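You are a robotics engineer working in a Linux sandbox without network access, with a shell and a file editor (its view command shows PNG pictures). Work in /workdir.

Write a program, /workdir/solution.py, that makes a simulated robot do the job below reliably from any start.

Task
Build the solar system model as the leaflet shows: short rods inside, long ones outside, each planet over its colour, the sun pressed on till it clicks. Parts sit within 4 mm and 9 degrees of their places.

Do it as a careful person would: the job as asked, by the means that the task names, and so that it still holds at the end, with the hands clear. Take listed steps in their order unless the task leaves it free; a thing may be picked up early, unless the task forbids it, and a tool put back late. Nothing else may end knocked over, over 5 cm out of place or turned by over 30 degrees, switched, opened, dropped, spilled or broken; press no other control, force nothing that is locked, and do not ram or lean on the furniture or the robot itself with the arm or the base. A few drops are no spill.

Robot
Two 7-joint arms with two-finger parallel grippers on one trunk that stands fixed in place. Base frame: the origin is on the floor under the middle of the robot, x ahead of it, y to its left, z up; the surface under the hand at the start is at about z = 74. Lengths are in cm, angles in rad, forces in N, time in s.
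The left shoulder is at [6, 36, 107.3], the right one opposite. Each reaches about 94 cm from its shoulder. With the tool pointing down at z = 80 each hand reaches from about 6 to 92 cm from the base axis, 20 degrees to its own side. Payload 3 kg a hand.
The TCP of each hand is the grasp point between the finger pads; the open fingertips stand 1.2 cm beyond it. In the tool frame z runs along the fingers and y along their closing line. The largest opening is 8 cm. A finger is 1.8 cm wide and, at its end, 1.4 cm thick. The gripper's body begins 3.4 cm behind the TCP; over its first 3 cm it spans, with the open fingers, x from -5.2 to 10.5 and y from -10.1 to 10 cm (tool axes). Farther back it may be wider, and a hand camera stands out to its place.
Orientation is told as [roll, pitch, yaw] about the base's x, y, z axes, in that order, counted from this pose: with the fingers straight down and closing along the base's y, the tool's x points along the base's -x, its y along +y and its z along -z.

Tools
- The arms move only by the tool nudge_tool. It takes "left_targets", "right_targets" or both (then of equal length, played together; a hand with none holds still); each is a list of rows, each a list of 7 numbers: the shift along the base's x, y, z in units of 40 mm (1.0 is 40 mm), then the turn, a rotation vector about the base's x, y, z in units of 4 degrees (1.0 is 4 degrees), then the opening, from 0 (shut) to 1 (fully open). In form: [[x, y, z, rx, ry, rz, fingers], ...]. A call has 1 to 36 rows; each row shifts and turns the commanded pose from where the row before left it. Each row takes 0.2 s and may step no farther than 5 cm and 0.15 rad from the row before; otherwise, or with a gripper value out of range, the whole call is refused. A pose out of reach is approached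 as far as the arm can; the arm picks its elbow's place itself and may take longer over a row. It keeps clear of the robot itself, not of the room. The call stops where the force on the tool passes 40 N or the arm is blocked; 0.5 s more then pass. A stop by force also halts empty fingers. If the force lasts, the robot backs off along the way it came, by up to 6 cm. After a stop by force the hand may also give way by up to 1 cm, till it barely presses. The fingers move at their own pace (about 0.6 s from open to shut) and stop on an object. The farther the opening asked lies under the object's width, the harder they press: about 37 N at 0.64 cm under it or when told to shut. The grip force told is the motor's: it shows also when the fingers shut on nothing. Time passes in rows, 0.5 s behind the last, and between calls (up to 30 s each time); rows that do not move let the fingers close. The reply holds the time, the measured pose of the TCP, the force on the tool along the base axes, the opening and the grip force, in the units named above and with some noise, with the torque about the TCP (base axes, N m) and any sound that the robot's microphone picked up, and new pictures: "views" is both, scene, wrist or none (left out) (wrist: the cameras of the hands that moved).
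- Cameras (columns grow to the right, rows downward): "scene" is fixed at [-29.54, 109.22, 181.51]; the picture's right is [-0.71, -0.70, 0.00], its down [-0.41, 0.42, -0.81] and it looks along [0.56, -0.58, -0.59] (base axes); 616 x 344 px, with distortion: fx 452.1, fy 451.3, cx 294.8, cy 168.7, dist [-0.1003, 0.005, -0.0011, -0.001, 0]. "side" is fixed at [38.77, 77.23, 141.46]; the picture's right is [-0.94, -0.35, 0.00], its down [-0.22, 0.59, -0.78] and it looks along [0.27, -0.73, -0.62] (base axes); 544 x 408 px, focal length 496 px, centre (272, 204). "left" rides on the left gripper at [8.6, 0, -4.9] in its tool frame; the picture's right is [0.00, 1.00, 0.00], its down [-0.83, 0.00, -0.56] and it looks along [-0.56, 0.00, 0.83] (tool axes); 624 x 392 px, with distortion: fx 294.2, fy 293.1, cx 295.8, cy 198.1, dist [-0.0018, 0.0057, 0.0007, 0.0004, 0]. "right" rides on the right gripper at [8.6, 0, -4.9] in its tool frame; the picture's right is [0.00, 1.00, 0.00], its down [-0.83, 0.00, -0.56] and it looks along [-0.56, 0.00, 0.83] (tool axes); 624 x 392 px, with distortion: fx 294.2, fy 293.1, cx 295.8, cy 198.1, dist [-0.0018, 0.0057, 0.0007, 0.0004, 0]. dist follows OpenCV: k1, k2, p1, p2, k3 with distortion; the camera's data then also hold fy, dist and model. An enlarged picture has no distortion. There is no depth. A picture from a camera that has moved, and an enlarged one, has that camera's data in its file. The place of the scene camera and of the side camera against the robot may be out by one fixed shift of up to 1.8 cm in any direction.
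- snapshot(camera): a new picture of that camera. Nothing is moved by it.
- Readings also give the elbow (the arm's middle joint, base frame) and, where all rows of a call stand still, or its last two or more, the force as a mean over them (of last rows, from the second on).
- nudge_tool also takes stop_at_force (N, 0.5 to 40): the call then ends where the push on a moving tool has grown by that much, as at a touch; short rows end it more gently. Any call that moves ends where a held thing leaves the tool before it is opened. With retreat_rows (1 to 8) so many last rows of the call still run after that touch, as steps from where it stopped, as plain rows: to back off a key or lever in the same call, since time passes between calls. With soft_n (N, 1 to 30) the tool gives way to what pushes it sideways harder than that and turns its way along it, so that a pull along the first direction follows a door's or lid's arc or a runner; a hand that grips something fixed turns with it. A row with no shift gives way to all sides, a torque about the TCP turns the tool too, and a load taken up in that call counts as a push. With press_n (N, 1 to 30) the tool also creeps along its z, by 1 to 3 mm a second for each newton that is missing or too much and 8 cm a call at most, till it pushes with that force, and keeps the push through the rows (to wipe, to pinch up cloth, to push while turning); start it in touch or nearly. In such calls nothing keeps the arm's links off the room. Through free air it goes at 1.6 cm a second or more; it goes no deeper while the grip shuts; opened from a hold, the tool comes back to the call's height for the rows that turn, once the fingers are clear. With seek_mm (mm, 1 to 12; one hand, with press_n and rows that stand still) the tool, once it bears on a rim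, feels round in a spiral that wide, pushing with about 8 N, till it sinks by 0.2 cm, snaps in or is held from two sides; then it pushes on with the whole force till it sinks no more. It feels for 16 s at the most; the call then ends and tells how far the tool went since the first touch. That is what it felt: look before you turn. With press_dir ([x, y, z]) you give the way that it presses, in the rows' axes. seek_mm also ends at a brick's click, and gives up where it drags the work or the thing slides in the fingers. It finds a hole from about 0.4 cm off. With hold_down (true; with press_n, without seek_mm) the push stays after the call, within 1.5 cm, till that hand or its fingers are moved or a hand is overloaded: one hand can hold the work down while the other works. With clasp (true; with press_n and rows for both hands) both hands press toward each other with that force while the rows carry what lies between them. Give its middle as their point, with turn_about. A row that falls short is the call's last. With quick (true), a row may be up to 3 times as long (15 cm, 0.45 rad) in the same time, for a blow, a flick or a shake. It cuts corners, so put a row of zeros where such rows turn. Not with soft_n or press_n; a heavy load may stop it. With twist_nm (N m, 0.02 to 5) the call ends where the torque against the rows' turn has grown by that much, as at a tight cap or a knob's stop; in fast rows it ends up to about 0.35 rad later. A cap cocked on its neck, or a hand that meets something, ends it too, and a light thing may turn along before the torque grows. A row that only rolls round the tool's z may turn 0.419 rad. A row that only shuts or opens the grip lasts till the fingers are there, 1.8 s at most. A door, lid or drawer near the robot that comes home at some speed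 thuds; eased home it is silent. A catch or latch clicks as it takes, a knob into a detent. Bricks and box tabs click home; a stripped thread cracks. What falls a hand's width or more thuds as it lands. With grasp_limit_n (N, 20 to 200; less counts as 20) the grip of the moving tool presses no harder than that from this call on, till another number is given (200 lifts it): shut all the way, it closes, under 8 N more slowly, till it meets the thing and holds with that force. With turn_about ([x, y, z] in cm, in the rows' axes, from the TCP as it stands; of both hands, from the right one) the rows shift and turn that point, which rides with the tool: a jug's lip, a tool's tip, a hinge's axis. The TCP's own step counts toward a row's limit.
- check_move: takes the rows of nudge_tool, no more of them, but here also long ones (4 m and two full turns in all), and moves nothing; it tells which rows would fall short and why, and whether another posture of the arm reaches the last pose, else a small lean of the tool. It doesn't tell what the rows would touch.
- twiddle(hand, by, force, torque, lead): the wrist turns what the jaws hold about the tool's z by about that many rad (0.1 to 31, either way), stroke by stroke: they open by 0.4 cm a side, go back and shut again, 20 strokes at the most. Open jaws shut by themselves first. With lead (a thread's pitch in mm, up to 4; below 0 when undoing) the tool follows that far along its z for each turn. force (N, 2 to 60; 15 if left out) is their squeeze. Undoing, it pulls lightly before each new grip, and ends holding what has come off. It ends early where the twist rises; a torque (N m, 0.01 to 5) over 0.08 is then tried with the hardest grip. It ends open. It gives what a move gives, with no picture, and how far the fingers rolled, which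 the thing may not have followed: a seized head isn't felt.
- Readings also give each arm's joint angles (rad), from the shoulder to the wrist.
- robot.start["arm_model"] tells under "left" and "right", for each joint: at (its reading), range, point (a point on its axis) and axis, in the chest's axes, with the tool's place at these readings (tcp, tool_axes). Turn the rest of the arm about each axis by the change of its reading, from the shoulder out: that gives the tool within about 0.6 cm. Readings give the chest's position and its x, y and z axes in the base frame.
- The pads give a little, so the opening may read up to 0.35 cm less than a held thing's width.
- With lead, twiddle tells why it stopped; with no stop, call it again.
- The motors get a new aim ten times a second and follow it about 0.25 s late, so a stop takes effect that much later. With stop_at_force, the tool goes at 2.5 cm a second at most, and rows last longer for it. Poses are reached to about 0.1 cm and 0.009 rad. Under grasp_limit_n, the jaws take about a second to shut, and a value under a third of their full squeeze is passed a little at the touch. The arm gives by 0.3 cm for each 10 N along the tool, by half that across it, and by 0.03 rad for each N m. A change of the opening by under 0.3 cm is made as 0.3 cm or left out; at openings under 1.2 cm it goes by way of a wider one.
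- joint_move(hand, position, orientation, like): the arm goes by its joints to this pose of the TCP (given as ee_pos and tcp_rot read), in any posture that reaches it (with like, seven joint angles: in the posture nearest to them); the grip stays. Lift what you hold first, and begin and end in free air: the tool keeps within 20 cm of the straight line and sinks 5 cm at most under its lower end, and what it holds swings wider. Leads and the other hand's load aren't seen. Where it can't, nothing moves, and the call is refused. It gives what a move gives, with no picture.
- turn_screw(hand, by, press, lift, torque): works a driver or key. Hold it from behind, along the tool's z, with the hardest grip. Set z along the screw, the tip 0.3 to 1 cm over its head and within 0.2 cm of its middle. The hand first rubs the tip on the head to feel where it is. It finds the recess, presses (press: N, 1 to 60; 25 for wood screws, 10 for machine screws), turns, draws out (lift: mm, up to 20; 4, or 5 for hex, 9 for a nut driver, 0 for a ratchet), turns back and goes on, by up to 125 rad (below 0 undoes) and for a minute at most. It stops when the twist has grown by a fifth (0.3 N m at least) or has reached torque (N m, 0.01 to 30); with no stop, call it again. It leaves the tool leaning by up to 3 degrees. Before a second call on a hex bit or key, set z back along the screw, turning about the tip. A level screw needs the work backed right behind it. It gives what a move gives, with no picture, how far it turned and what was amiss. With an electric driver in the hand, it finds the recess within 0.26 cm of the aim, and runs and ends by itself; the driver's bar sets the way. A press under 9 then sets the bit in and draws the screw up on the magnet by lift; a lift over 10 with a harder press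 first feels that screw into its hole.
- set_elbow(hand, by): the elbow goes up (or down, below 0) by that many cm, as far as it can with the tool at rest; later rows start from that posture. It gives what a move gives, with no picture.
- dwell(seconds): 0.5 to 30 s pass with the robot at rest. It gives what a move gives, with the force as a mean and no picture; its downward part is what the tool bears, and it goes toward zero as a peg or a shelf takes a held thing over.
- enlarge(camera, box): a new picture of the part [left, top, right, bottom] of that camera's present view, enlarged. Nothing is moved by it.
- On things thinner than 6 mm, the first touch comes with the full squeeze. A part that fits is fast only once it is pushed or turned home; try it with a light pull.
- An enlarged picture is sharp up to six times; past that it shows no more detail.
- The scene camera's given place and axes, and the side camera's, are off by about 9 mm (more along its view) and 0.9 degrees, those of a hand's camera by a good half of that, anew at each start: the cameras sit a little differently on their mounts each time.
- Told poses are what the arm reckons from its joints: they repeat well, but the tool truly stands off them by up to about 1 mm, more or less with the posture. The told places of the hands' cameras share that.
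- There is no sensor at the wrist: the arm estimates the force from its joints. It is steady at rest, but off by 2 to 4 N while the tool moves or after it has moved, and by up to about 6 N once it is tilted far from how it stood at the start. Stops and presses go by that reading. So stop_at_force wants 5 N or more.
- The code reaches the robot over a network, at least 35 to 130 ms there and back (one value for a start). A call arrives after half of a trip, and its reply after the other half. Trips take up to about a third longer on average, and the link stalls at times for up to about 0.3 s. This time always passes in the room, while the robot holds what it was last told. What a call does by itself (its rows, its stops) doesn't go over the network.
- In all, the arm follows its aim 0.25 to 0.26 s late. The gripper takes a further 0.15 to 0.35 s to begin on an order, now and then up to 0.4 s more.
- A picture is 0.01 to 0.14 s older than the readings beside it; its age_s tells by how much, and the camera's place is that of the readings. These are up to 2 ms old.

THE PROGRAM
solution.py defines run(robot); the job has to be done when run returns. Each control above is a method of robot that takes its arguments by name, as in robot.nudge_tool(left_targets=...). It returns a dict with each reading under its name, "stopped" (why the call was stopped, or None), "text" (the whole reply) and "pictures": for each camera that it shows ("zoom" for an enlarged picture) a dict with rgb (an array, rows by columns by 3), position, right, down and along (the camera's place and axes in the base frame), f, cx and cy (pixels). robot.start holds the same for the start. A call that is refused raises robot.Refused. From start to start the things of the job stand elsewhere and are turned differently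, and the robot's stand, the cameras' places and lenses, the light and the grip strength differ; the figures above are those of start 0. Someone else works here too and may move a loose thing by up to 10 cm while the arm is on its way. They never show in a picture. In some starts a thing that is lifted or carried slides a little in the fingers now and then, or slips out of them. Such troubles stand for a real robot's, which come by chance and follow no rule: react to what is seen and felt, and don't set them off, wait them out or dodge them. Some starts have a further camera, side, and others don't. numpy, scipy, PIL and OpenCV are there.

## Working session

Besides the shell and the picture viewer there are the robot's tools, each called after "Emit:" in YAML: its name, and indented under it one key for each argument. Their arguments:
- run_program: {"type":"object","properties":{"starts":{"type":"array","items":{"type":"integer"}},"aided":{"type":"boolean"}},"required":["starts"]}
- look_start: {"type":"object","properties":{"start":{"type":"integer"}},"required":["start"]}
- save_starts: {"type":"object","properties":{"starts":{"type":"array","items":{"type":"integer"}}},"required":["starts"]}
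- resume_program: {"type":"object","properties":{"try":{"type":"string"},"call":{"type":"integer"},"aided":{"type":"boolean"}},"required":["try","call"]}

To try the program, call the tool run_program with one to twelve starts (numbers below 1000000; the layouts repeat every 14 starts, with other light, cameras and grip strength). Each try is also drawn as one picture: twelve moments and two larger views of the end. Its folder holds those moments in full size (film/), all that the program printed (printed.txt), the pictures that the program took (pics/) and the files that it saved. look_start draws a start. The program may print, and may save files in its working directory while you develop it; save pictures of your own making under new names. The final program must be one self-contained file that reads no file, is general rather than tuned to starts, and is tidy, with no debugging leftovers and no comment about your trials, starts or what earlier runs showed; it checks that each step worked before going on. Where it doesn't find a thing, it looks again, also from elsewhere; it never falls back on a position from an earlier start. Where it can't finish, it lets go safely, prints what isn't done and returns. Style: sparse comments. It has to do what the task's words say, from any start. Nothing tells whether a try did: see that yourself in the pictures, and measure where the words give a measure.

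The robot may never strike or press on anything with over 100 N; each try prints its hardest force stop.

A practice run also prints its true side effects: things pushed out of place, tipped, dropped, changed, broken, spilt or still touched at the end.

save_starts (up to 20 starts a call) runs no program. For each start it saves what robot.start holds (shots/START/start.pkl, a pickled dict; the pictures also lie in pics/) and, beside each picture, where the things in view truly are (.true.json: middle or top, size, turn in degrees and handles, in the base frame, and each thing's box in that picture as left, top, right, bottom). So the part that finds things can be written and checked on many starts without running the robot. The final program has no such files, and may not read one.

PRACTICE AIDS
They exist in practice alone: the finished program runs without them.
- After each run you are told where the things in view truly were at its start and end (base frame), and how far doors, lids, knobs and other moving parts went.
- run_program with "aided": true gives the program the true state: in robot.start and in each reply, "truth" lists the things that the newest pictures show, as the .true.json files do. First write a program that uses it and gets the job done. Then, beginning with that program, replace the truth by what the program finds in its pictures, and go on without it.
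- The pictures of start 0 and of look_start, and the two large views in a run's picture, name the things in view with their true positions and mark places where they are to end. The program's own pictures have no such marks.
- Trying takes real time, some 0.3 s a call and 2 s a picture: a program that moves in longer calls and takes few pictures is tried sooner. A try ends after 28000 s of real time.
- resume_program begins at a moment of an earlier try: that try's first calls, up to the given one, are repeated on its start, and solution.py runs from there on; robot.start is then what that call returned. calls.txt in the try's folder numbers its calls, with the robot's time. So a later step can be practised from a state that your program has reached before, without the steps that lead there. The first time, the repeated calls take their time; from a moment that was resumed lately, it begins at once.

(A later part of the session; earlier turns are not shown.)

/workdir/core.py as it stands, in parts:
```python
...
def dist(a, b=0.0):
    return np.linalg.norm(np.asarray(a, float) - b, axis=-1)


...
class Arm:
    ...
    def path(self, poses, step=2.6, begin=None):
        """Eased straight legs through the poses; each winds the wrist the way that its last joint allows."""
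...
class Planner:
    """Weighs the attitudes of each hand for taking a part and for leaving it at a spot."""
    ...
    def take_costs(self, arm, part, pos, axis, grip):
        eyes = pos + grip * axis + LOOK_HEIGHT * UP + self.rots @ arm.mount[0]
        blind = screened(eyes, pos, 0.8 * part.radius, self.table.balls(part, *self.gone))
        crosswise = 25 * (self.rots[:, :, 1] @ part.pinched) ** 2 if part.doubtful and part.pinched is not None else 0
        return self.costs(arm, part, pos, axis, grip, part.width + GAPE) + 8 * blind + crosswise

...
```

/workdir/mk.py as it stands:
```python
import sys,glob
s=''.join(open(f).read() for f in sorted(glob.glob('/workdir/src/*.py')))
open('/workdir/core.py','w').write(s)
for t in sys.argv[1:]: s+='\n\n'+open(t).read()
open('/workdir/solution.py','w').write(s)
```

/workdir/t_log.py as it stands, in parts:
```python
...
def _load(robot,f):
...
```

```bash
cd /workdir && sed -n 400,750p src/j_build.py
```

```text
        if dist(off[:2]) > (0.5 if part.is_rod else 0.8) or not -0.7 < off[2] < 0.45:
            part.spot, part.true_axis = None, part.is_rod
            if part.is_rod or dist(off[:2]) > 0.8 or off[2] < 0:
                part.lose()
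            raise Trouble(f"{part.name} is not seated")
        if part.is_rod:
            part.pos = seat
        elif spot.kind == "rod":
            # How far the rod leans is told against the base's print in the same view.
            base = self.base_in_view(arm) if dist(off[:2]) > 0.15 else None
            seen = seat if base is None else with_base(seat, table.base, base) - arm.offset
            part.pos = seat + shot.on_level(shot.project(part.pos), seen[2]) - seen

    # ---- handling

    def take_pose(self, plan, pos):
        part, rot = plan.part, plan.take
        axis = part.axis * np.sign(part.axis @ plan.axis)
        if part.is_rod:
            rot = turn(swing(rot[:, 1], rot[:, 1] - (rot[:, 1] @ axis) * axis)) @ rot
        hold = pos + plan.grip * axis - rot @ POCKET
        lift = tips_lift(self.table, hold - plan.arm.offset, rot, part.width + GAPE, nest_floor(part, pos - plan.arm.offset))
        if lift < 0.1 and not part.is_rod and not part.true_axis:
            # A ball that is to be turned is held near the fingertips, which would else meet the ground first.
            seat = plan.spot.seat(part)
            later = tips_lift(self.table, seat - plan.leave @ POCKET, plan.leave, part.width, nest_floor(part, seat))
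            hold = hold + min(later, 0.4) * rot @ plan.leave[2]
        return hold + lift * UP, rot

    def grasp(self, plan):
        arm, part = plan.arm, plan.part
        part.axis = plan.axis
        before = part.pos
        pos, rot = self.take_pose(plan, part.pos + arm.offset)
        arm.opening = part.width + GAPE
        self.travel(arm, pos + LOOK_HEIGHT * UP, rot)
        self.measure(arm, part)
        if dist(part.pos, before) > 0.7 or angle(part.axis, plan.axis) > 12:
            raise Trouble(f"{part.name} lies otherwise than it did")
        pos, rot = self.take_pose(plan, part.pos + arm.offset)
        try:
            self.check(arm, arm.follow(arm.path([(pos + (LOOK_HEIGHT - 0.5) * UP, rot), (pos + 1.2 * UP, rot)], 1.0), stop_at_force=12))
            self.settle(arm, pos + 0.5 * UP, rot)
            if self.sink(arm, pos[2]) or arm.force[2] > 4:
                if arm.pos[2] > pos[2] + 0.3:
                    raise Trouble(f"the fingers do not get down to {part.name}")
                self.rise(arm, 0.08)
            arm.fingers(0)
            if not -0.55 < arm.width - part.width < 0.15 or arm.width < 0.4:
                raise Trouble(f"the fingers shut to {arm.width} cm on {part.name}")
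        except Trouble:
            self.shunned.append((arm.side, pos, rot))
            part.inspected = part.spot is not None
            arm.fingers(part.width + GAPE)
            self.rise(arm, LOOK_HEIGHT)
            raise
        arm.bear(part, part.pos + arm.offset, plan.grip)

    def take(self, plan):
        self.grasp(plan)
        part, spot = plan.part, plan.part.spot
        self.searches[part] = 0
        if spot:
            spot.emptied, part.spot = True, None
        self.rise(plan.arm, (spot.depth(part) if spot else 0.0) + 1.8)

    def leave_pose(self, plan, spot, over):
        arm, part, rot = plan.arm, plan.part, plan.leave
        if not spot.nests(part):
            tip = swing(rot @ arm.hold[1], spot.axis)
            rot = turn(tip * (min(1, 0.04 / max(dist(tip), 1e-6)) if spot.kind == "flat" and not part.is_rod else 1)) @ rot
        return spot.seat(part) + over * UP - rot @ arm.hold[0], rot

    def hover(self, plan, spot):
        """The lowest pose over the spot in which the camera sees what the hand holds."""
        arm, part, balls = plan.arm, plan.part, self.table.balls(plan.part)
        for over in spot.depth(part) + np.arange(1.8, 10):
            pos, rot = self.leave_pose(plan, spot, over)
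            if not screened(pos + rot @ arm.mount[0], pos + rot @ POCKET, part.radius + 0.4, balls):
                break
        return pos, rot

    def leave(self, plan):
        arm, part = plan.arm, plan.part
        spot, depth = replace(plan.spot, top=plan.spot.top + arm.offset), plan.spot.depth(part)
        self.travel(arm, *self.hover(plan, spot))
        for _ in range(3):
            if not part.is_rod:
                self.measure_held(arm)
            if angle(plan.leave @ arm.hold[1], spot.axis) > 7 + (part.leeway[0] if spot.kind == "flat" else 3) and not spot.nests(part):
                raise Trouble(f"{part.name} has turned in the fingers")
            spot = self.sight(arm, plan.spot)
            pos, rot = self.hover(plan, spot)
            if dist(pos[:2], arm.pos[:2]) < 0.4 and dist(turn_of(rot @ arm.rot.T)) < 0.06:
                break
            self.check(arm, arm.move(pos, rot, 1.2), pos)
        pos, rot = self.leave_pose(plan, spot, plan.early)
        pos = pos + UP * tips_lift(self.table, pos - arm.offset, rot, part.width + LOOSE, nest_floor(part, plan.spot.seat(part)))
        try:
            self.lower(arm, pos, rot, self.leave_pose(plan, spot, depth)[0][2], depth > 0)
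        except Trouble:
            self.shunned.append((arm.side, pos, rot))
            if arm.held:
                part.doubtful = depth > 0
                self.rise(arm, depth + 0.5)
                if spot.kind == "rod":
                    # A ball that jams can draw the rod out.
                    socket = self.table.sockets[spot.index]
                    self.table.part_at(socket).lose()
                    self.reopen(socket)
            raise
        self.release(arm, plan.spot)

    def lower(self, arm, pos, rot, mouth, guided):
        """Lowers the held part to pos. Where it lands on the rim, at the height mouth, it feels around for the hole."""
        for off in np.r_[[np.zeros(3)], 0.16 * ring(4), 0.32 * ring(7)] if guided else [0]:
            self.settle(arm, np.r_[(pos + off)[:2], mouth + 0.5], rot)
            self.sink(arm, pos[2])
            if arm.pos[2] < (mouth - max(0.4, 0.6 * (mouth - pos[2])) if guided else pos[2] + 0.5):
                return
            self.rise(arm, max(mouth + 0.3 - arm.pos[2], 0.5))
        raise Trouble(f"{arm.held.name} does not go down")

    def press(self, arm):
        """Pushes straight down, giving way sideways, till the snap is heard."""
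        for _ in range(14):
            reply = arm.shift(np.r_[0.02 * arm.force[:2], -0.25 if arm.force[2] < 17 else -0.15], free=False)
            if arm.heard_click or reply["stopped"] or arm.force[2] > 35:
                break
        self.clicked |= arm.heard_click
        arm.move(arm.pos + 0.1 * UP, arm.rot)

    def release(self, arm, spot):
        part = arm.held
        if spot.kind == "pin":
            self.press(arm)
        arm.held, part.pinched = None, None if part.is_rod else arm.rot[:, 1]
        arm.fingers(part.width + LOOSE)
        part.pos, part.spot = spot.seat(part), spot if spot.kind != "flat" else None
        part.true_axis, part.inspected = not spot.nests(part), spot.kind != "flat"
        if part.true_axis:
            part.axis = spot.axis
        self.rise(arm, LOOK_HEIGHT)
        if part.spot:
            self.confirm(arm, part)

    def reseat(self, part):
        """Takes hold of a seated ball again, to set its rod upright or to press the sun home."""
        spot = part.spot
        plan = self.choose(self.planner().grips(part))
        self.grasp(plan)
        arm, foot = plan.arm, np.r_[self.sight(plan.arm, spot).top[:2], self.table.base[2]]
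        if spot.kind == "rod":
            # The rod springs back a little, so each further try goes a little farther.
            lean, more = swing(part.pos - foot, UP), 1 + 0.15 * (self.rightings[part] % 3)
            right = turn(unit(lean) * min(1.4 * dist(lean), ROD_PLAY) * more)
            self.rightings[part] += 1
            self.settle(arm, foot + right @ (arm.pos - foot), right @ arm.rot)
        self.release(arm, spot)

    # ---- the steps

    def planner(self):
        return Planner(self.table, self.arms, self.shunned)

    def choose(self, plans):
        """The best of the plans that the arm can follow."""
        for plan in sorted(plans, key=lambda plan: plan.cost)[:6]:
            arm, part = plan.arm, plan.part
            seat = plan.spot.seat(part) + plan.grip * plan.spot.axis + plan.early * UP - plan.leave @ POCKET
            poses = [] if arm.held else [self.take_pose(plan, part.pos)]
            poses = [(p + over * UP, r) for p, r in poses + [(seat, plan.leave)] for over in (7, 0, 7)]
            self.make_room(arm)
            if arm.can_follow(arm.path(poses[:-1], 4.0)):
                return plan
        if plans:
            return min(plans, key=lambda plan: plan.cost)
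        raise Trouble("no hand can make the next move")

    def sits_true(self, part):
        if part.spot.kind == "pin":
            return self.clicked
        return part.is_rod or dist(part.pos[:2], part.spot.top[:2]) < (0.25 if part.spot.index > 3 else 0.4)

    def move(self, plans):
        plan = self.choose(plans)
        if not plan.arm.held:
            self.reopen(plan.part.spot)
            self.take(plan)
            if plan.part.doubtful:
                return
        self.leave(plan)

    def set_aside(self, part, away, goals, fixed):
        """Moves a part well off the place away, and first whatever keeps the hands from it. Tells whether that worked."""
        fixed = fixed + [part]
        for _ in range(8):
            if not part.inspected:
                self.inspect(part)
            planner, rider = self.planner(), self.table.rider(part)
            spots = planner.spots_aside(part, away)
            moves = [] if rider else planner.by_way_of(part, spots, goals)
            if moves:
                self.move(moves)
                return True
            other = rider or planner.blocker(part, spots, fixed)
            if other is None or other in fixed:
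                break
            if not self.set_aside(other, away, [other.spot] * (other.spot in self.done), fixed):
                fixed.append(other)
            elif other.doubtful:
                return True
        return False

    def advance(self, goal, candidates):
        """Makes one move toward having one of the candidates at the goal."""
        for arm in self.arms:
            if arm.held:
                if arm.held.doubtful:
                    self.examine(arm)
                part, planner = arm.held, self.planner()
                return self.move(planner.next_moves([part], goal) if part in candidates else
                                 planner.by_way_of(part, planner.spots_aside(part, goal.top), []))
        if self.table.part_at(goal) in candidates:
            return self.reseat(self.table.part_at(goal))
        for part in self.table.parts:
            if part.pos is None and (part in candidates or not self.searches[part]):
                self.search(part)
                if part.pos is None:
                    raise Trouble(f"{part.name} is not in sight")
        if self.table.part_at(goal) in candidates:
            return
        parts = [p for p in candidates if p.spot is None][:1] or candidates
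        for other in self.table.in_the_way(goal, *parts):
            if not self.set_aside(other, goal.top, [], []):
                raise Trouble(f"{other.name} is in the way")
            return
        if not parts[0].inspected:
            self.inspect(parts[0])
        moves = self.planner().next_moves(parts, goal)
        if moves:
            self.move(moves)
        elif not self.set_aside(parts[0], parts[0].pos, [goal], []):
            parts[0].inspected = False
            raise Trouble(f"no hand gets at {parts[0].name}")

    def reopen(self, goal):
        """A step that is undone is the next one to be done."""
        if goal in self.done:
            self.done.remove(goal)
            self.steps.sort(key=lambda step: step[0] is not goal)

    def build(self):
        """Works on the first open step till none is left. A step that keeps failing is left out."""
        table, moves, failures, reseats = self.table, Counter(), Counter(), Counter()
        while len(self.given_up) < 4:
            goal, candidates = next((step for step in self.steps if step[0] not in self.done + self.given_up), (None, None))
            if goal is None:
                return
            if table.part_at(goal) in candidates:
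                reseats[goal] += 1
                if reseats[goal] > 2 or self.sits_true(table.part_at(goal)):
                    self.done.append(goal)
                    continue
            moves[goal] += 1
            candidates = [p for p in candidates if p.spot not in self.done and (p.pos is not None or self.searches[p] < 5)]
            no_rod = goal.kind == "rod" and table.sockets[goal.index] in self.given_up
            if no_rod or not candidates or moves[goal] > 30 or failures[goal] > 8:
                self.given_up.append(goal)
                continue
            try:
                self.advance(goal, candidates)
            except (Trouble, self.robot.Refused) as trouble:
                print(f"{trouble}; trying again")
                failures[goal] += 1

    def audit(self):
        """Looks at the whole model once more, and opens the steps again whose ball does not sit as it should."""
        above = self.find_base_again()
        for goal, (part, *_) in [step for step in self.steps if step[0] in self.done and step[0].kind != "socket"]:
            for arm in (above, None):
                part.spot, part.axis = goal, UP
                with suppress(Trouble):
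                    self.confirm(arm, part)
                    if self.sits_true(part):
                        break
            if part.spot is not goal or not self.sits_true(part):
                self.reopen(goal)

    def leaflet(self):
        """The steps in their order, each a goal and the parts that fit it."""
        table = self.table
        steps = [(table.pin, table.parts[:1])]
        for group, rods in ((range(4), table.parts[9:13]), (range(4, 8), table.parts[13:17])):
            store = np.mean([rod.pos for rod in rods if rod.pos is not None] or [table.base[:3]], 0)
            shoulder = min((arm.shoulder for arm in self.arms), key=lambda s: dist(s, store))
            steps += [(table.sockets[k], rods) for k in sorted(group, key=lambda k: -dist(table.sockets[k].top, shoulder))]
            steps += [(table.rods[k], [table.parts[k + 1]]) for k in group]
        return steps

    def work(self):
        self.steps = self.leaflet()
        for _ in range(4):
            self.build()
            if any(arm.held for arm in self.arms):
                return
            self.audit()
            if len(self.done + self.given_up) == len(self.steps):
                return

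    def put_down(self, arm):
        """Rests what the hand still holds on a free place and lets go."""
        part = arm.held
        spot = self.table.flat_spots(part, part.pos, 1)[0]
        own = part.balls()
        under = arm.pos[2] - min((own[:, 2] - own[:, 3]).min(), arm.pos[2] - 1.5)
        self.travel(arm, spot.top + (under + 8) * UP, arm.rot)
        self.sink(arm, spot.top[2] + under)
        arm.held = None
        arm.fingers(part.width + GAPE)
        part.lose()
        self.rise(arm, LOOK_HEIGHT)

    def finish(self):
        if not self.steps:
            return print("not done: the whole model")
        for arm in sorted(self.arms, key=lambda arm: not arm.held):
            with suppress(Trouble, self.robot.Refused):
                if arm.held:
                    self.put_down(arm)
            with suppress(Trouble, self.robot.Refused):
                self.travel(arm, *arm.home, False)
        left = [parts[0].name for goal, parts in self.steps if goal not in self.done]
        print("not done: " + ", ".join(left) if left else "the model is built")
        if not self.clicked:
            print("the sun's click was not heard")


def run(robot):
    builder = Builder(robot)
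    try:
        builder.survey()
        builder.work()
    except (Trouble, robot.Refused) as trouble:
        print(trouble)
    builder.finish()
```

```bash
cd /workdir && cat src/f_parts.py src/h_close.py
```

```text
# ---------------------------------------------------------------- the parts and the table

@dataclass(eq=False)
class Part:
    """A rod or a ball. Its foot (lower end, or the flat with the hole) lies drop cm from its middle, against axis."""
    name: str
    radius: float
    drop: float
    tint: tuple = None
    depth: float = SOCKET_H
    pos: np.ndarray = None
    axis: np.ndarray = None
    spot: object = None
    inspected: bool = False
    true_axis: bool = True
    doubtful: bool = False
    last: np.ndarray = None
    skin: tuple = None
    pinched: np.ndarray = None

    @property
    def is_rod(self):
        return self.tint is None

    @property
    def foot(self):
        return self.pos - self.drop * self.axis

    @property
    def width(self):
        return 2 * (RING_R if self.name == "Saturn" else self.radius)

    @property
    def tilt(self):
        return angle(self.axis, UP)

    @property
    def grip(self):
        """How far up the axis from the middle the fingers take it."""
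        return self.drop - 0.8 if self.is_rod else -RING_DROP if self.name == "Saturn" else 0.0

    @property
    def leeway(self):
        """How far tilted it may be set on a flat place, and how far it has to be to lie in a mouth (degrees)."""
        if self.name == "Saturn":
            return 30, 114
        rim = np.degrees(np.arccos(min(self.drop / self.radius, 1)))
        return max(0.5 * rim, 4.5), rim + np.degrees(np.arcsin(min(RIM_R / self.radius, 1))) + 6

    def lose(self):
        self.pos, self.spot, self.last, self.inspected, self.doubtful = None, None, self.pos, False, not self.is_rod

    def balls(self, pos=None, axis=None):
        pos, axis = (self.pos, self.axis) if pos is None else (pos, axis)
        if self.is_rod:
            return chain(pos - (self.drop - 0.3) * axis, pos + (self.drop - 0.3) * axis, ROD_R + 0.05)
        body = np.r_[pos, self.radius][None]
        if self.name == "Saturn":
            return np.r_[body, np.c_[circle(pos - RING_DROP * axis, RING_R - 0.45, 20, axis).points, np.full(20, 0.5)]]
        return body


@dataclass(eq=False)
class Spot:
    """Where a part can rest: a socket, holder, rod or pin with its top's middle, or a flat place."""
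    kind: str
    top: np.ndarray
    index: int = None
    emptied: bool = False
    axis: np.ndarray = field(default_factory=UP.copy)

    @property
    def on_base(self):
        return self.kind in ("socket", "rod", "pin")

    def nests(self, part):
        """A ball lies in the mouth of a socket or holder at any tilt."""
        return self.kind in ("socket", "holder") and not part.is_rod

    def depth(self, part):
        return 0.0 if self.nests(part) else {"socket": SOCKET_H, "holder": HOLDER_H, "flat": 0.0}.get(self.kind, part.depth)

    def seat(self, part):
        """The part's middle when it rests here."""
        if self.axis[2] == 0:
            return self.top + UP * part.radius
        return self.top + UP * (np.sqrt(part.radius ** 2 - RIM_R ** 2) if self.nests(part) else part.drop - self.depth(part))


BANDED = ("Jupiter", "Saturn", "Uranus", "Neptune")
LEVEL_WAYS = ring(144)[:72]


def kit():
    """The sun, the planets and the rods. A tint is log(red/green), log(blue/green) and log(green), each against the mat's."""
    return [Part("the sun", 2.895, 2.7, (0.3, -0.9, -0.05), PIN_H),
            Part("Mercury", 1.095, 0.8, (-0.2, 0.33, -0.2), 1.25), Part("Venus", 1.44, 1.25, (-0.08, -0.34, 0.15), 1.65),
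            Part("Earth", 1.585, 1.4, (-0.88, 0.59, -0.17), 1.8), Part("Mars", 1.23, 1.05, (0.72, 0.1, -0.9), 1.45),
            Part("Jupiter", 2.555, 2.4, (0.055, 0.0, -0.05), 2.0), Part("Saturn", 1.995, 1.8, (-0.08, 0.0, 0.25), 2.0),
            Part("Uranus", 1.845, 1.65, (-0.88, 0.34, 0.15), 2.0), Part("Neptune", 1.74, 1.55, (-0.48, 1.18, -0.72), 2.0),
            *(Part(name, ROD_R, length / 2) for name, length in [("a short rod", SHORT)] * 4 + [("a long rod", LONG)] * 4)]


def tint_of(rgb):
    r, g, b = np.moveaxis(np.log(np.maximum(rgb, 0) + 10), -1, 0)
    return np.stack([r - g, b - g, g], -1)


def mat_tint(shot, base):
    points = base[:3] - BASE_H * UP + np.r_[ring(90) * (BASE_R + 3), ring(90) * (BASE_R + 6)]
    tints = tint_of(shot.colours(points[shot.inside(shot.project(points))]))
    warmth = tints[:, 0] - tints[:, 1]
    return np.median(tints[warmth > np.percentile(warmth, 85) - 0.12], 0)


class Table:
    """What is known of the work place."""
    STEP = 0.2

    def __init__(self, base, shots):
        self.base, self.parts, self.holders, self.pegs = base, kit(), [], np.zeros((0, 4))
        self.pin = Spot("pin", base[:3] + (POST_H + PIN_H) * UP)
        self.sockets = [Spot("socket", foot + SOCKET_H * UP, k) for k, foot in enumerate(sockets(base))]
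        self.rods = [Spot("rod", foot + (SHORT if k < 4 else LONG) * UP, k) for k, foot in enumerate(sockets(base))]
        self.level = base[2] - BASE_H - MAT_H
        self.corner = base[:2] - [32, 66]
        self.shape = (int(52 / self.STEP), int(132 / self.STEP))
        self.cells = self.corner + self.STEP * grid(*map(np.arange, self.shape))
        points = np.c_[self.cells, np.full(len(self.cells), self.level + MAT_H)]
        votes = 10.0 * (dist(self.cells, base[:2]) < BASE_R + 1)
        for shot in shots:
            off = dist(tint_of(shot.colours(points))[:, :2], shot.mat[:2])
            votes += np.where(off < 0.17, 1, -1) * (shot.inside(shot.project(points)) & ~hidden(shot, points))
        mat, box = (votes > 0).astype(np.uint8).reshape(self.shape), np.ones((41, 41), np.uint8)
        self.mat = cv2.morphologyEx(cv2.morphologyEx(mat, cv2.MORPH_CLOSE, box), cv2.MORPH_OPEN, box)

    def ground(self, points):
        cell = np.clip(np.round((points[..., :2] - self.corner) / self.STEP).astype(int), 0, np.subtract(self.shape, 1))
        return np.where(dist(points[..., :2], self.base[:2]) < BASE_R, self.base[2],
                        self.level + MAT_H * self.mat[cell[..., 0], cell[..., 1]])

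    def footing(self, point):
        """The height on which a rod stands there: the rim of a holder or socket, or else the ground."""
        rims = [s.top[2] for spots, radius in ((self.holders, HOLDER_R), (self.sockets, SOCKET_R)) for s in spots
                if 0.2 < dist(s.top[:2], point[:2]) < radius + 0.2]
        return max(rims + [self.ground(point)])

    def balls(self, *without):
        """All that stands on the table, as balls."""
        holders = [chain(h.top - 0.9 * UP, h.top - 1.5 * UP, HOLDER_R + 0.15) for h in self.holders]
        parts = [p.balls() for p in self.parts if p not in without and p.pos is not None]
        return np.concatenate([self.pegs] + holders + parts + [base_balls(self.base)])

    def load(self):
        """All that may hide the base's print."""
        return self.balls()[:-len(base_balls(self.base))] + [0, 0, 0, 0.1]

    def add_peg(self, foot):
        self.pegs = np.r_[self.pegs[dist(self.pegs[:, :2], foot[:2]) > 1], [[*foot[:2], self.level + MAT_H + 0.25, PEG_R]]]

    def free_view(self, target, radius, aside, part=None):
        """A way from the target to an eye that sees it at a slant, with nothing between."""
        ways = 19 * UP + aside * ring(12)
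        return ways[(ways[:, 0] + 30 * screened(target + ways, target, radius, self.balls(part))).argmin()]

    def goal_of(self, ball):
        return ([self.pin] + self.rods)[self.parts.index(ball)]

    def unclaimed(self, margin, without=None):
        """The cells that are clear of what is known to stand there."""
        balls = self.balls(without)
        free = np.ones(self.shape, np.uint8)
        for ball in balls[(balls[:, 2] - balls[:, 3] < self.base[2] + 0.5) & (balls[:, 3] != PEG_R)]:
            middle = np.round((ball[:2] - self.corner) / self.STEP).astype(int)
            cv2.circle(free, middle[::-1].tolist(), int((ball[3] + margin) / self.STEP), 0, -1)
        return free.ravel() > 0

    def part_at(self, spot):
        return next((p for p in self.parts if p.spot is spot), None)

    def in_the_way(self, spot, *but):
        """The parts that lie in or over the spot."""
        return [p for p in self.parts if p not in but and p.pos is not None and
                (p.spot is spot or not (p.spot and p.spot.on_base and p.true_axis) and
                 (dist(p.balls()[:, :2], spot.top[:2]) - p.balls()[:, 3]).min() < ROD_R + 0.3)]

    def free_mouths(self, part, near=UP):
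        """The holders and sockets that are free for the part, the nearest first."""
        return sorted((s for s in self.holders + self.sockets if not self.in_the_way(s, part)), key=lambda s: dist(s.top[:2], near[:2]))

    def move_base(self, base):
        for spot in [self.pin] + self.sockets + self.rods:
            spot.top = with_base(spot.top, self.base, base)
        for part in self.parts:
            if part.spot and part.spot.on_base:
                part.pos = with_base(part.pos, self.base, base)
        self.base = base

    def rider(self, part):
        """The planet that sits on this rod."""
        return self.part_at(self.rods[part.spot.index]) if part.is_rod and part.spot in self.sockets else None

    def flat_spots(self, part, near, count, axis=UP, away=None):
        """Free places well inside the mat or the plate, the nearest first. With away: on the mat, out of the way there."""
        cells = grid(*(c + np.arange(0, n * self.STEP, 1.5) for c, n in zip(self.corner, self.shape)))
        ground, own = self.ground(cells), np.outer(np.linspace(-1, 1, 5), part.drop * axis[:2])
        even = (self.ground(cells[:, None, None] + own[:, None] + 3.0 * ring(12)[:, :2]) == ground[:, None, None]).all((1, 2))
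        points = np.c_[cells, ground][even & (ground > self.level) & (cells[:, 0] < self.base[0] + 6)]
        balls = self.balls(part)
        free = (dist(points[:, None, None, :2] + own[:, None], balls[:, :2]) - balls[:, 3]).min((1, 2)) - part.width / 2
        cost = dist(points[:, :2], near[:2]) + 60 / np.maximum(free, 0.01) + 1e3 * (free < 1.5)
        if away is not None:
            room = max(HAND_ROOM, dist(part.pos[:2], away[:2]) + 7)
            cost += 1e3 * ((dist(points[:, :2], away[:2]) < room) | (points[:, 2] == self.base[2]))
        spots = []
        while len(spots) < count and cost.min() < 1e3:
            spots.append(Spot("flat", points[cost.argmin()], axis=axis))
            cost += 1e3 * (dist(points, spots[-1].top) < 6)
        return spots


# ---------------------------------------------------------------- measuring one thing from near by

def measure_ball(shot, part, guess, reach, slack, normal=UP, axis=None):
    """Seeks the ball within reach of the guess: in the plane with that normal or, if that fits clearly better,
    up to slack nearer or farther. Gives its middle and a score. Saturn's ring counts where its axis is given."""
    way = unit(guess - shot.pos)
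    normal = np.copysign(1, normal @ way) * normal + 0.15 * way
    level = [a - way * (a @ normal) / (way @ normal) for a in across(way)]

    def outline(centres, n):
        ringed = part.name == "Saturn" and axis is not None
        return [ball_outline(shot, centres, part.radius, n)] + ([circle(centres - RING_DROP * axis, RING_R, n, axis)] if ringed else [])

    def seek(frame):
        centre = guess
        for half, step, depth in ((reach, 0.09, span_of(slack, 0.3)), (0.09, 0.03, span_of(0.3, 0.1))):
            centres = centre + grid(*[span_of(half, step), span_of(half, step), depth][:len(frame)]) @ frame
            score = agreement(shot, outline(centres, 32))
            centre = centres[(score - 0.08 * np.minimum(np.abs((centres - guess) @ way), 1)).argmax()]
        x, share = fit_edges([shot], lambda x, _: outline(centre + x @ frame, 48), np.zeros(len(frame)), 0.15, (2.5, 1.5))
        return share - 0.15 * len(frame), centre + x @ frame, score.max()

    _, centre, score = max((seek(np.array(frame)) for frame in [level] + [level + [way]] * bool(slack)), key=lambda found: found[0])
    return centre, score * min(2 * np.sqrt(tint_match(shot, part, centre[None])[0]), 1)


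def hole_of(shot, part, centre):
    """The way from the ball's middle to its hole, if that shows: a dark disc in a pale rim."""
    ways = globe(int(1500 * part.radius ** 2))
    ways = ways[(ways * unit(shot.pos - centre - part.drop * ways)).sum(-1) > 0.4]
    mouth, out = (centre + part.drop * ways)[:, None], around(ways, 12)
    grey = np.log(np.maximum(shot.soft.sum(-1), 0) + 30)
    bore = shot.colours(mouth - 0.1 * ways[:, None] + 0.25 * out, grey)
    rim = mouth + (0.72 if part.name == "the sun" else 0.6) * out
    pale = dist(tint_of(shot.colours(rim).mean(1))[:, :2] - shot.mat[:2], (-0.1, 0.15))
    score = np.percentile(shot.colours(rim, grey), 20, axis=1) - np.percentile(bore, 80, axis=1) - np.maximum(pale - 0.15, 0)
    return ways[score.argmax()], score.max()


def bands_of(shot, part, centre):
    """The axis of a banded ball (either way round), if its bands show clearly."""
    ways = globe(12000)
    points = centre + part.radius * ways
    keep = ((ways * unit(shot.pos - points)).sum(-1) > 0.55) & shot.inside(shot.project(points), 6) & ~hidden(shot, points)
    ways, points = ways[keep], points[keep]
    logs = np.log(np.maximum(shot.soft, 0) + 20)
    size = shot.fx * part.radius / dist(centre, shot.pos)
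    detail = (cv2.GaussianBlur(logs, (0, 0), size / 80) - cv2.GaussianBlur(logs, (0, 0), size / 25)).sum(-1)
    along = sum((shot.colours(points + 0.02 * a, detail) - shot.colours(points - 0.02 * a, detail))[:, None] * np.cross(ways, a)
                for a in across(ways))
    weight = np.minimum(dist(along) / np.percentile(dist(along), 75), 1) ** 2
    along, trust = unit(along), weight
    for _ in range(6):
        axis = np.linalg.eigh((along * trust[:, None]).T @ along)[1][:, 0]
        trust = weight / (1 + (along @ axis / 0.15) ** 2)
    return axis, trust.sum() / weight.sum()


def axis_of(shot, part, centre, believed):
    """The ball's axis as far as the picture tells it, else None."""
    hole, contrast = hole_of(shot, part, centre)
    axis = -hole if contrast > 0.35 else None
    if part.name in BANDED:
        pole, share = bands_of(shot, part, centre)
        if share > 0.5:
            facing = pole @ unit(shot.pos - centre)
            hint = axis if axis is not None else facing * pole if abs(facing) > 0.7 else believed
            axis = pole if pole @ hint > 0 else -pole
    return axis


def markings(shot, part, centre):
    """The picture of a ball without its shading, and where that holds."""
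    rows, cols = shot.rgb.shape[:2]
    rays = shot.ray(grid(np.arange(rows), np.arange(cols))[:, ::-1].astype(float))
    face = (dist(np.cross(rays, centre - shot.pos)) < 0.9 * part.radius).reshape(rows, cols, 1).astype(np.float32)
    size = shot.fx * part.radius / dist(centre, shot.pos)
    logs = np.log(np.maximum(shot.soft, 0) + 20) * face
    fine, coarse = (cv2.GaussianBlur(logs, (0, 0), size * k) / (cv2.GaussianBlur(face, (0, 0), size * k)[..., None] + 1e-4)
                    for k in (0.025, 0.08))
    return np.tanh((fine - coarse) / 0.05) * face


def skin_of(shot, part, centre):
    """Directions from the ball's middle, and its markings there."""
    ways = globe(2000)
    points = centre + part.radius * ways
    ways = ways[((ways * unit(shot.pos - points)).sum(-1) > 0.55) & ~hidden(shot, points)]
    return ways, shot.colours(centre + part.radius * ways, markings(shot, part, centre))


def roll_of(shot, part, centre, ways, marks):
    """The turn that lays a remembered skin on the ball as it shows now, and how well it then fits."""
    image, best = markings(shot, part, centre), np.eye(3)
    for half, step in ((0.55, 0.061), (0.06, 0.015)):
        vectors = grid(*[span_of(half, step)] * 3)
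        vectors = vectors[dist(vectors) < 1.1 * half]
        turns = turn(vectors) @ best
        turned = ways @ turns.transpose(0, 2, 1)
        points = centre + part.radius * turned
        seen = (((turned * unit(shot.pos - points)).sum(-1) > 0.48) & shot.inside(shot.project(points)))[..., None]
        now = shot.colours(points, image) * seen
        score = (now * marks).sum((1, 2)) / np.sqrt(((now ** 2).sum((1, 2)) + 5) * ((seen * marks ** 2).sum((1, 2)) + 5))
        best = turns[(score - 0.1 * dist(vectors)).argmax()]
    return best, score.max()


def rod_score(shot, feet, axes, begin, length):
    """Seen end-on, a rod's sides and foot lie behind its top and count for nothing."""
    sides, top, *foot = (agreement(shot, [edge]) for edge in rod_outline(shot, feet, axes, begin, length))
    tops = feet + length * axes
    apart = np.radians(angle(tops - shot.pos, feet + begin * axes - shot.pos)) * dist(tops, shot.pos) / ROD_R
    shown = np.clip(apart - 0.5, 0, 1)
    return (top + shown * (sides + sum(foot)) + (1 - shown) * 0.35 * (1 + len(foot))) / (2 + len(foot))


def measure_rod(shot, part, top, axis, begin, basis, ranges):
    """Tries the rod at all moves along the basis (a shift of its top, a change of its axis), and refines the best one."""
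    length, moves = 2 * part.drop, grid(*ranges) @ basis
    tops, axes = top + moves[:, :3], unit(axis + moves[:, 3:])
    score = rod_score(shot, tops - length * axes, axes, begin, length)
    k = (score - 0.08 * np.minimum(dist(moves[:, :3]) + length * dist(moves[:, 3:]), 1)).argmax()

    def pose(x):
        move = moves[k] + x @ basis
        new = unit(axis + move[3:])
        return top + move[:3] - length * new, new

    x, _ = fit_edges([shot], lambda x, s: rod_outline(s, *pose(x), begin, length, 16), np.zeros(len(basis)),
                     [4 * (r[1] - r[0]) for r in ranges], (2.5, 1.5))
    foot, axis = pose(x)
    return foot + part.drop * axis, axis, score[k]


def moves_in_plane(axis, side):
    """A rod's shift along its axis, its shift to the side and its turn to that side."""
    return np.array([[*axis, 0, 0, 0], [*side, 0, 0, 0], [0, 0, 0, *side]])


def rod_from_side(table, first, second, part):
    """The second picture tells how near to the first one's camera the rod is, and how it slopes that way."""
    top, standing = part.pos + part.drop * part.axis, part.tilt < 20
    basis = moves_in_plane(part.axis, unit(np.cross(np.cross(part.axis, first.pos - top), part.axis)))
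    basis[1, :3] = unit(first.pos - top)
    ranges = ([span_of(0.2, 0.1), span_of(2.6, 0.08), span_of(0.24, 0.02)] if standing else
              [span_of(0.6, 0.15), 1.2 + span_of(2.2, 0.1), span_of(0.6, 0.02)])
    pos, axis, score = measure_rod(second, part, top, part.axis, 1.5 * standing, basis, ranges)
    ends, ground = pos + np.outer([-part.drop, part.drop], axis), table.ground(pos)
    if standing:
        axis = UP if angle(axis, UP) < 4 else axis
        return pos + axis * (part.drop + (table.footing(ends[0]) - pos[2]) / axis[2]), axis, score
    if ends[:, 2].max() < ground + ROD_R + 0.3:
        ends = first.on_level(first.project(ends), ground + ROD_R)
    return ends.mean(0), unit(ends[1] - ends[0]), score
```

```bash
cd /workdir && python3 mk.py t_log.py && cat > /tmp/s1.py <<'E'
import sys,glob,builtins; sys.path.insert(0,'/workdir')
import numpy as np, solution as S
P=builtins.print
cases={200:605,201:431,202:112,206:367,208:428,209:114,211:159}
for s,n in cases.items():
    B=S._load(None,f'/workdir/runs/040_start{s}/state{n}.pkl'); T=B.table
    rod=[p for p in T.parts if p.is_rod and p.pos is not None and p.tilt>45][0]
    rel=rod.pos-T.base[:3]
    P(s,rod.name,np.round(rel,1),np.round(rod.axis,2),'base',np.round(T.base,1),'r ends',np.round([S.dist((rel+k*rod.drop*rod.axis)[:2]) for k in(-1,1)],1))
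    for label,gone in (('none',()),('all but sun',[p for p in T.parts if p is not rod and p.spot is not T.pin]),('all',[p for p in T.parts if p is not rod])):
        pl=S.Planner(T,B.arms,[],gone)
        out=[]
        for arm in B.arms:
            for sh in (1,.5,0,-.5,-1):
                c=pl.take_costs(arm,rod,rod.pos,rod.axis,sh*rod.grip)
                ok=np.isfinite(c)
                out.append(f'{ok.sum()}' + (f'({pl.leans[ok].min():.0f}..{pl.leans[ok].max():.0f})' if ok.any() else ''))
        P('   ',label,out)
E
python3 /tmp/s1.py
```

```text
200 a long rod [7.3 5.5 0.4] [-0.99  0.1   0.  ] base [78.6 11.1 76.3  0. ] r ends [12.8  6.6]
    none ['0', '0', '0', '0', '0', '0', '0', '0', '0', '0']
    all but sun ['0', '0', '0', '2(-15..15)', '0', '0', '0', '0', '0', '0']
    all ['0', '0', '4(-15..15)', '7(-25..30)', '5(-25..40)', '0', '0', '0', '0', '0']
201 a long rod [ 2.1 -6.5  0.4] [-0.79  0.61  0.  ] base [78.5  1.1 76.3 -0. ] r ends [10.8  4.1]
    none ['0', '0', '0', '0', '0', '0', '0', '0', '0', '0']
    all but sun ['0', '0', '0', '0', '0', '0', '0', '0', '0', '0']
    all ['0', '0', '0', '0', '0', '0', '0', '4(-10..10)', '6(-25..25)', '7(-30..35)']
202 a short rod [ 7.3 -1.2  0.8] [-0.72  0.7  -0.  ] base [78.6 -4.  76.3 -0. ] r ends [9.8 5.4]
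    none ['0', '0', '0', '0', '0', '0', '0', '0', '0', '0']
    all but sun ['0', '0', '0', '0', '0', '0', '0', '0', '0', '0']
    all ['0', '0', '0', '0', '0', '0', '0', '0', '0', '0']
206 a long rod [ 5.7 -8.9  0.4] [0.88 0.47 0.  ] base [78.5 11.1 76.3  0. ] r ends [11.1 11.8]
    none ['0', '0', '0', '0', '0', '0', '0', '0', '0', '0']
    all but sun ['0', '0', '0', '0', '0', '0', '0', '0', '0', '0']
    all ['0', '0', '0', '0', '0', '0', '0', '0', '0', '0']
208 a long rod [1.4 2.7 0.4] [0.99 0.15 0.  ] base [78.6 -8.9 76.4  0. ] r ends [3.7 6.7]
    none ['0', '0', '0', '0', '0', '0', '0', '0', '0', '0']
    all but sun ['0', '0', '0', '0', '0', '0', '0', '0', '0', '0']
    all ['0', '0', '0', '0', '0', '0', '0', '0', '0', '0']
209 a short rod [4.5 1.  0.4] [-0.48  0.88  0.  ] base [ 79.4 -10.4  76.3   0. ] r ends [6.  4.7]
    none ['0', '0', '0', '0', '0', '0', '0', '0', '0', '0']
    all but sun ['0', '0', '0', '0', '0', '0', '0', '0', '0', '0']
    all ['0', '0', '0', '0', '0', '0', '0', '0', '0', '0']
211 a short rod [-7.3 -1.6  1.1] [-0.37  0.93  0.06] base [78.6  6.  76.3 -0. ] r ends [7.5 8.3]
    none ['0', '0', '0', '0', '0', '0', '0', '0', '0', '0']
    all but sun ['0', '0', '0', '0', '0', '0', '0', '0', '0', '0']
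    all ['0', '0', '0', '0', '0', '0', '0', '0', '0', '2(40..45)']
```

```bash
cd /workdir && cat src/e_base.py src/g_find.py; grep -n "def base_balls" -A8 src/*.py
```

```text
# ---------------------------------------------------------------- the base: x, y, z of its plate, and its turn

def sockets(base):
    a = SOCKET_TURNS + base[3]
    return base[:3] + np.c_[ORBITS * np.cos(a), ORBITS * np.sin(a), 0 * a]


def with_base(point, old, new):
    """Where a point of the base lies if the base is at new instead of old."""
    return new[:3] + about(2, new[3] - old[3]) @ (point - old[:3])


def base_balls(base):
    return np.concatenate([chain(base[:3], base[:3] + (POST_H + PIN_H - 0.6) * UP, POST_R)]
                          + [chain(s + 0.3 * UP, s + (SOCKET_H - 0.5) * UP, SOCKET_R + 0.05) for s in sockets(base)])


def base_outline(base):
    out, few = ring(72), np.tile(ring(16), (8, 1))
    lines = base[:3] + ((ORBITS - 0.025)[:, None, None] * out).reshape(-1, 3)
    out = np.tile(out, (8, 1))
    return [Edge(lines, np.cross(UP, out), out, line_on_navy),
            Edge(np.repeat(sockets(base), 16, 0) + SPOT_R * few, np.cross(UP, few), few)]


def fit_base(shot, base, balls=(), spans=(4, 2, 1.5)):
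    balls = np.r_[base_balls(base), np.reshape(balls, (-1, 4))]
    return fit_edges([shot], lambda x, s: base_outline(x), base, [0.5, 0.5, 0.4, 0.02], spans, balls)


def find_base(shot, level):
    """Finds the navy disc, then its orbit lines, then the turn of its coloured spots."""
    blue = np.clip(8 * np.log((shot.soft[..., 2] + 5) / (shot.soft[..., 0] + 5)) - 0.5, -1, 1)

    def mean(image, points):
        uv = shot.project(points)
        return (shot.pixels(uv, image) * shot.inside(uv)).mean(-1)

    around = np.arange(-30, 30.1, 0.6)
    centres = grid(shot.pos[0] + around, shot.pos[1] + around, [level])[:, None]
    centre = centres[(2 * mean(blue, centres + np.r_[ring(40) * 14.2, ring(20) * 9.5])
                      - mean(blue, centres + ring(40) * 16.5)).argmax(), 0]
    grey = shot.soft.sum(-1)
    ridge = np.clip(grey - cv2.GaussianBlur(grey, (0, 0), 2.0), -8, 8) * (blue > 0)
    lines = (ORBITS[:, None, None] * ring(24)).reshape(-1, 3)
    slide = (centre - shot.pos) / (centre - shot.pos)[2]
    steps = grid(*[np.arange(-1.6, 1.61, 0.12)] * 2, np.arange(-2.5, 2.51, 0.5))
    centres = (centre + steps * [1, 1, 0] + steps[:, 2:] * slide)[:, None]
    centre = centres[mean(ridge, centres + lines).argmax(), 0]
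    bases = [np.r_[centre, a] for a in np.radians(np.arange(-180, 180))]
    spots = np.array([(sockets(b)[:, None] + np.r_[1.05 * ring(8), 0.6 * ring(8) + SOCKET_H * UP]).reshape(-1, 3) for b in bases])
    navy = np.median(shot.colours(centre + 10.7 * ring(60)), 0)
    marked = np.minimum(dist(np.log((shot.soft + 15) / (navy + 15))), 0.6)
    return fit_base(shot, bases[mean(marked, spots).argmax()])


def calibrate(shots, bases):
    """The camera's true place on its hand: the pads fix it near by, the level plate fixes its tilt."""
    def outline(x, shot):
        k = 6 + 4 * shots.index(shot)
        return [pad_outline(shot.correct(x[:6]))] + base_outline(x[k:k + 4])

    start = np.r_[shots[0].fix, np.ravel(bases)]
    spread = np.r_[[0.5] * 3, [0.01] * 3, [1, 1, 1, 0.03] * len(shots)]
    x, _ = fit_edges(shots, outline, start, spread, (2.5, 1.5, 1.5), base_balls(bases[0]))
    return x[:6], x[6:].reshape(-1, 4)


# ---------------------------------------------------------------- finding things on the table

def tint_match(shot, part, centres):
    """From 0 to 1. The worse half of the face does not count on a small ball, since its hole may show."""
    disc = 0.82 * np.sqrt(np.linspace(0.02, 1, 32))[:, None] * ring(32)[np.arange(32) * 13 % 32, :2]
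    face = disc @ np.stack(across(centres - shot.pos), 1)
    colours = shot.colours(centres[:, None] + part.radius * face)

    def misfit(rgb):
        off = tint_of(rgb) - shot.mat - part.tint
        return (dist(off[..., :2]) / (0.05 + 0.16 * dist(part.tint[:2]))) ** 2 + (off[..., 2] / 0.35) ** 2

    best = misfit(colours.mean(1))
    if part.radius < 1.8:
        best = np.minimum(best, np.sort(misfit(colours), 1)[:, :16].mean(1) + 0.5)
    return np.exp(-0.25 * best)


def ball_score(shot, part, centres):
    rim = tint_of(shot.colours(centres[:, None] + 0.75 * part.radius * ring(3)))[..., :2] - shot.mat[:2]
    likely = dist(rim, part.tint[:2]).min(1) < 0.15 + 0.4 * dist(part.tint[:2])
    score = np.zeros(len(centres))
    if likely.any():
        score[likely] = tint_match(shot, part, centres[likely])
    likely = score > 0.3
    if likely.any():
        score[likely] *= agreement(shot, [ball_outline(shot, centres[likely], part.radius, 20)])
    return score * likely


def woody(shot, points):
    return np.exp(-(dist(tint_of(shot.colours(points).mean(-2))[..., :2], shot.mat[:2]) / 0.2) ** 4)


def holder_score(shot, feet):
    return agreement(shot, holder_outline(feet, 14)) * woody(shot, feet[:, None] + HOLDER_H * UP + 0.8 * ring(6))


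def peg_score(table, shot, feet):
    """A peg's top is lighter than the mat all round it."""
    grey, top = np.log(np.maximum(shot.soft.sum(-1), 0) + 30), feet + PEG_H * UP
    clear, rim = uncovered(shot, table.balls()[len(table.pegs):] + [0, 0, 0, 0.1]), top[:, None] + 0.6 * ring(12)
    glint = shot.colours(top[:, None] + 0.15 * ring(3), grey).mean(1, keepdims=True) - shot.colours(rim, grey)
    glint = np.percentile(np.where(shot.colours(rim, clear) > 0.5, glint, 0.15), 20, axis=1)
    return np.clip(glint / 0.12, 0, 1) * shot.colours(top, clear) * woody(shot, top[:, None])


def find_pegs(table, shots, allowed, count):
    on_mat = np.isclose(table.ground(table.cells), table.level + MAT_H)
    for score, foot in peaks(table, shots, 0, lambda s, c: peg_score(table, s, c), allowed & on_mat, count):
        if score > 0.45:
            table.add_peg(foot)


def peaks(table, shots, height, score, allowed, count=1, apart=2.0):
    """The best places on the table for score(shot, points), as a mean over the pictures that show them."""
    points = np.c_[table.cells, table.ground(table.cells) + height]
    total, weight = np.zeros(len(points)), np.full(len(points), 0.12)
    for shot in shots:
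        steep = -unit(points - shot.pos)[:, 2]
        index = np.flatnonzero(allowed & (steep > 0.7) & shot.inside(shot.project(points), 10))
        index = index[~hidden(shot, points[index])]
        if len(index):
            value = np.zeros(len(points), np.float32)
            value[index] = score(shot, points[index])
            total[index] += steep[index] ** 3 * cv2.dilate(value.reshape(table.shape), np.ones((3, 3))).ravel()[index]
            weight[index] += steep[index] ** 3
    total = cv2.GaussianBlur((total / weight).reshape(table.shape), (0, 0), 0.7).ravel()
    found = []
    for _ in range(count):
        best = total.argmax()
        found.append((total[best], points[best]))
        total = total * (dist(table.cells, table.cells[best]) > apart)
    return found


def measure_holder(shot, foot):
    feet = foot + grid(span_of(0.7, 0.04), span_of(0.7, 0.04), [0])
    score = agreement(shot, holder_outline(feet))
    return feet[score.argmax()], score.max()


def standing_rod(shot, foot):
    """The length of the rod that stands at foot, or 0."""
    feet = foot + grid(span_of(0.3, 0.05), span_of(0.3, 0.05), [0])
    short, long = (rod_score(shot, feet, UP, length - 3.0, length).max() for length in (SHORT, LONG))
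    return 0 if max(short, long) < 0.4 else LONG if long > 0.75 * short else SHORT


def poses_near(shot, part, spot):
    """Where the rod may stand on the rim of a holder or socket, or close beside it, as (score, middle, axis)."""
    moves = grid(span_of(2.2, 0.06), span_of(2.2, 0.06), span_of(0.2, 0.05))
    tops = spot.top + (2 * part.drop - 1) * UP + moves * [1, 1, 0]
    axes = unit(UP + moves[:, 2:] * unit(np.cross(UP, spot.top - shot.pos)))
    sides, top = (np.maximum(agreement(shot, [edge]), 0) for edge in rod_outline(shot, tops - 4 * axes, axes, 0.3, 4))
    wooden = woody(shot, (tops[:, None] - np.arange(4)[:, None] * axes[:, None])[..., None, :]).min(1) > 0.2
    # The mouth itself looks like a rod's top.
    score = np.sqrt(sides * top) * wooden * (dist(np.cross(unit(tops - shot.pos), spot.top - shot.pos)) > 0.7)
    k = score.argmax()
    return [(score[k], tops[k] - part.drop * axes[k], axes[k])] if score[k] > 0.38 else []


def uncovered(shot, balls):
    """A mask of the picture that is 0 where one of the balls shows."""
    clear = np.ones(shot.rgb.shape[:2], np.float32)
    for ball in balls[shot.local(balls[:, :3])[:, 2] > 3]:
        cv2.fillConvexPoly(clear, shot.project(ball_outline(shot, ball[:3], ball[3], 20).points).astype(np.int32), 0)
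    return clear


def bar_score(shot, clear, middles, steps, ways):
    """For each middle, level way and step along it: whether a wooden bar stands out from both sides, and whether that shows."""
    warm, tint, ridges, shown = shot.soft[..., 0] - shot.soft[..., 2], tint_of(shot.soft), [], []
    wooden = (tint[..., 0] - tint[..., 1] > 0.5 * (shot.mat[0] - shot.mat[1])).astype(np.float32)
    for way in ways:
        points, side = middles[:, None] + steps[:, None] * way, 0.6 * np.cross(UP, way)
        bar, a, b = (shot.colours(points + k * side, warm) for k in (0, 1, -1))
        ridges.append(np.clip((bar - np.maximum(a, b)) / (0.15 * np.abs(bar) + 5), -0.5, shot.colours(points, wooden)))
        shown.append(shot.colours(points, clear))
    return np.stack(ridges, 1) * np.stack(shown, 1), np.stack(shown, 1)


def lying_score(table, shot, part, middles):
    """For each middle and each of LEVEL_WAYS, how well a rod that ends there on both sides shows."""
    clear = uncovered(shot, table.balls(part) + [0, 0, 0, 0.3])
    score = np.zeros((len(middles), len(LEVEL_WAYS)), np.float32)
    likely = bar_score(shot, clear, middles, span_of(1.6, 0.8), LEVEL_WAYS[::4])[0].mean(-1).max(1) > 0.35
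    if likely.any():
        steps = np.r_[np.linspace(0.25 - part.drop, part.drop - 0.25, 12), part.drop + 0.4, -part.drop - 0.4]
        bars, shown = bar_score(shot, clear, middles[likely], steps, LEVEL_WAYS)
        score[likely] = bars[..., :-2].sum(-1) / (0.7 * shown[..., :-2].sum(-1) + 3.6) - 0.4 * np.maximum(bars[..., -2:], 0).sum(-1)
    # The strip of mat along the base's wall looks like a rod, too.
    out = (middles - table.base[:3]) * [1, 1, 0]
    return score * ((np.abs(dist(out) - BASE_R - 0.2)[:, None] > 1.5) | (np.abs(unit(out) @ LEVEL_WAYS.T) > 0.4))


def loose_poses(table, shot, part):
    """Where the part may be in this picture, as (score, middle, axis), the likeliest first."""
    known, free = table.balls(part) * [1, 1, 1, 1.1], table.unclaimed(0.6 * part.radius, part)

    def best(height, score, allowed=free):
        return peaks(table, [shot], height, lambda s, c: score(c) * ~hidden(s, c, known), allowed, 2, part.drop + 1)

    if part.is_rod:
        lying = peaks(table, [shot], ROD_R, lambda s, c: lying_score(table, s, part, c).max(1), np.ones_like(free), 2, part.drop + 1)
        found = []
        for score, pos in lying:
            by_way = lying_score(table, shot, part, pos + grid(*[span_of(0.2, 0.1)] * 2, [0])).max(0)
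            found.append((score, pos, LEVEL_WAYS[sum(np.roll(by_way, k) for k in range(-4, 5)).argmax()]))
        found += [(score, pos, UP) for score, pos in
                  best(part.drop, lambda c: woody(shot, c[:, None]) * rod_score(shot, c - part.drop * UP, UP, 0, 2 * part.drop))]
    else:
        mouths = np.any([free] + [dist(table.cells, spot.top[:2]) < 0.6 for spot in table.free_mouths(part)], 0)
        found = [(score - 0.05 * over, pos, UP) for over, allowed in ((0.05, free), (1.8, mouths))
                 for score, pos in best(part.drop + over, lambda c: ball_score(shot, part, c), allowed)]
    return sorted((f for f in found if f[0] > 0.35), key=lambda f: -f[0])
src/e_base.py:15:def base_balls(base):
src/e_base.py-16-    return np.concatenate([chain(base[:3], base[:3] + (POST_H + PIN_H - 0.6) * UP, POST_R)]
src/e_base.py-17-                          + [chain(s + 0.3 * UP, s + (SOCKET_H - 0.5) * UP, SOCKET_R + 0.05) for s in sockets(base)])
src/e_base.py-18-
src/e_base.py-19-
src/e_base.py-20-def base_outline(base):
src/e_base.py-21-    out, few = ring(72), np.tile(ring(16), (8, 1))
src/e_base.py-22-    lines = base[:3] + ((ORBITS - 0.025)[:, None, None] * out).reshape(-1, 3)
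src/e_base.py-23-    out = np.tile(out, (8, 1))
```

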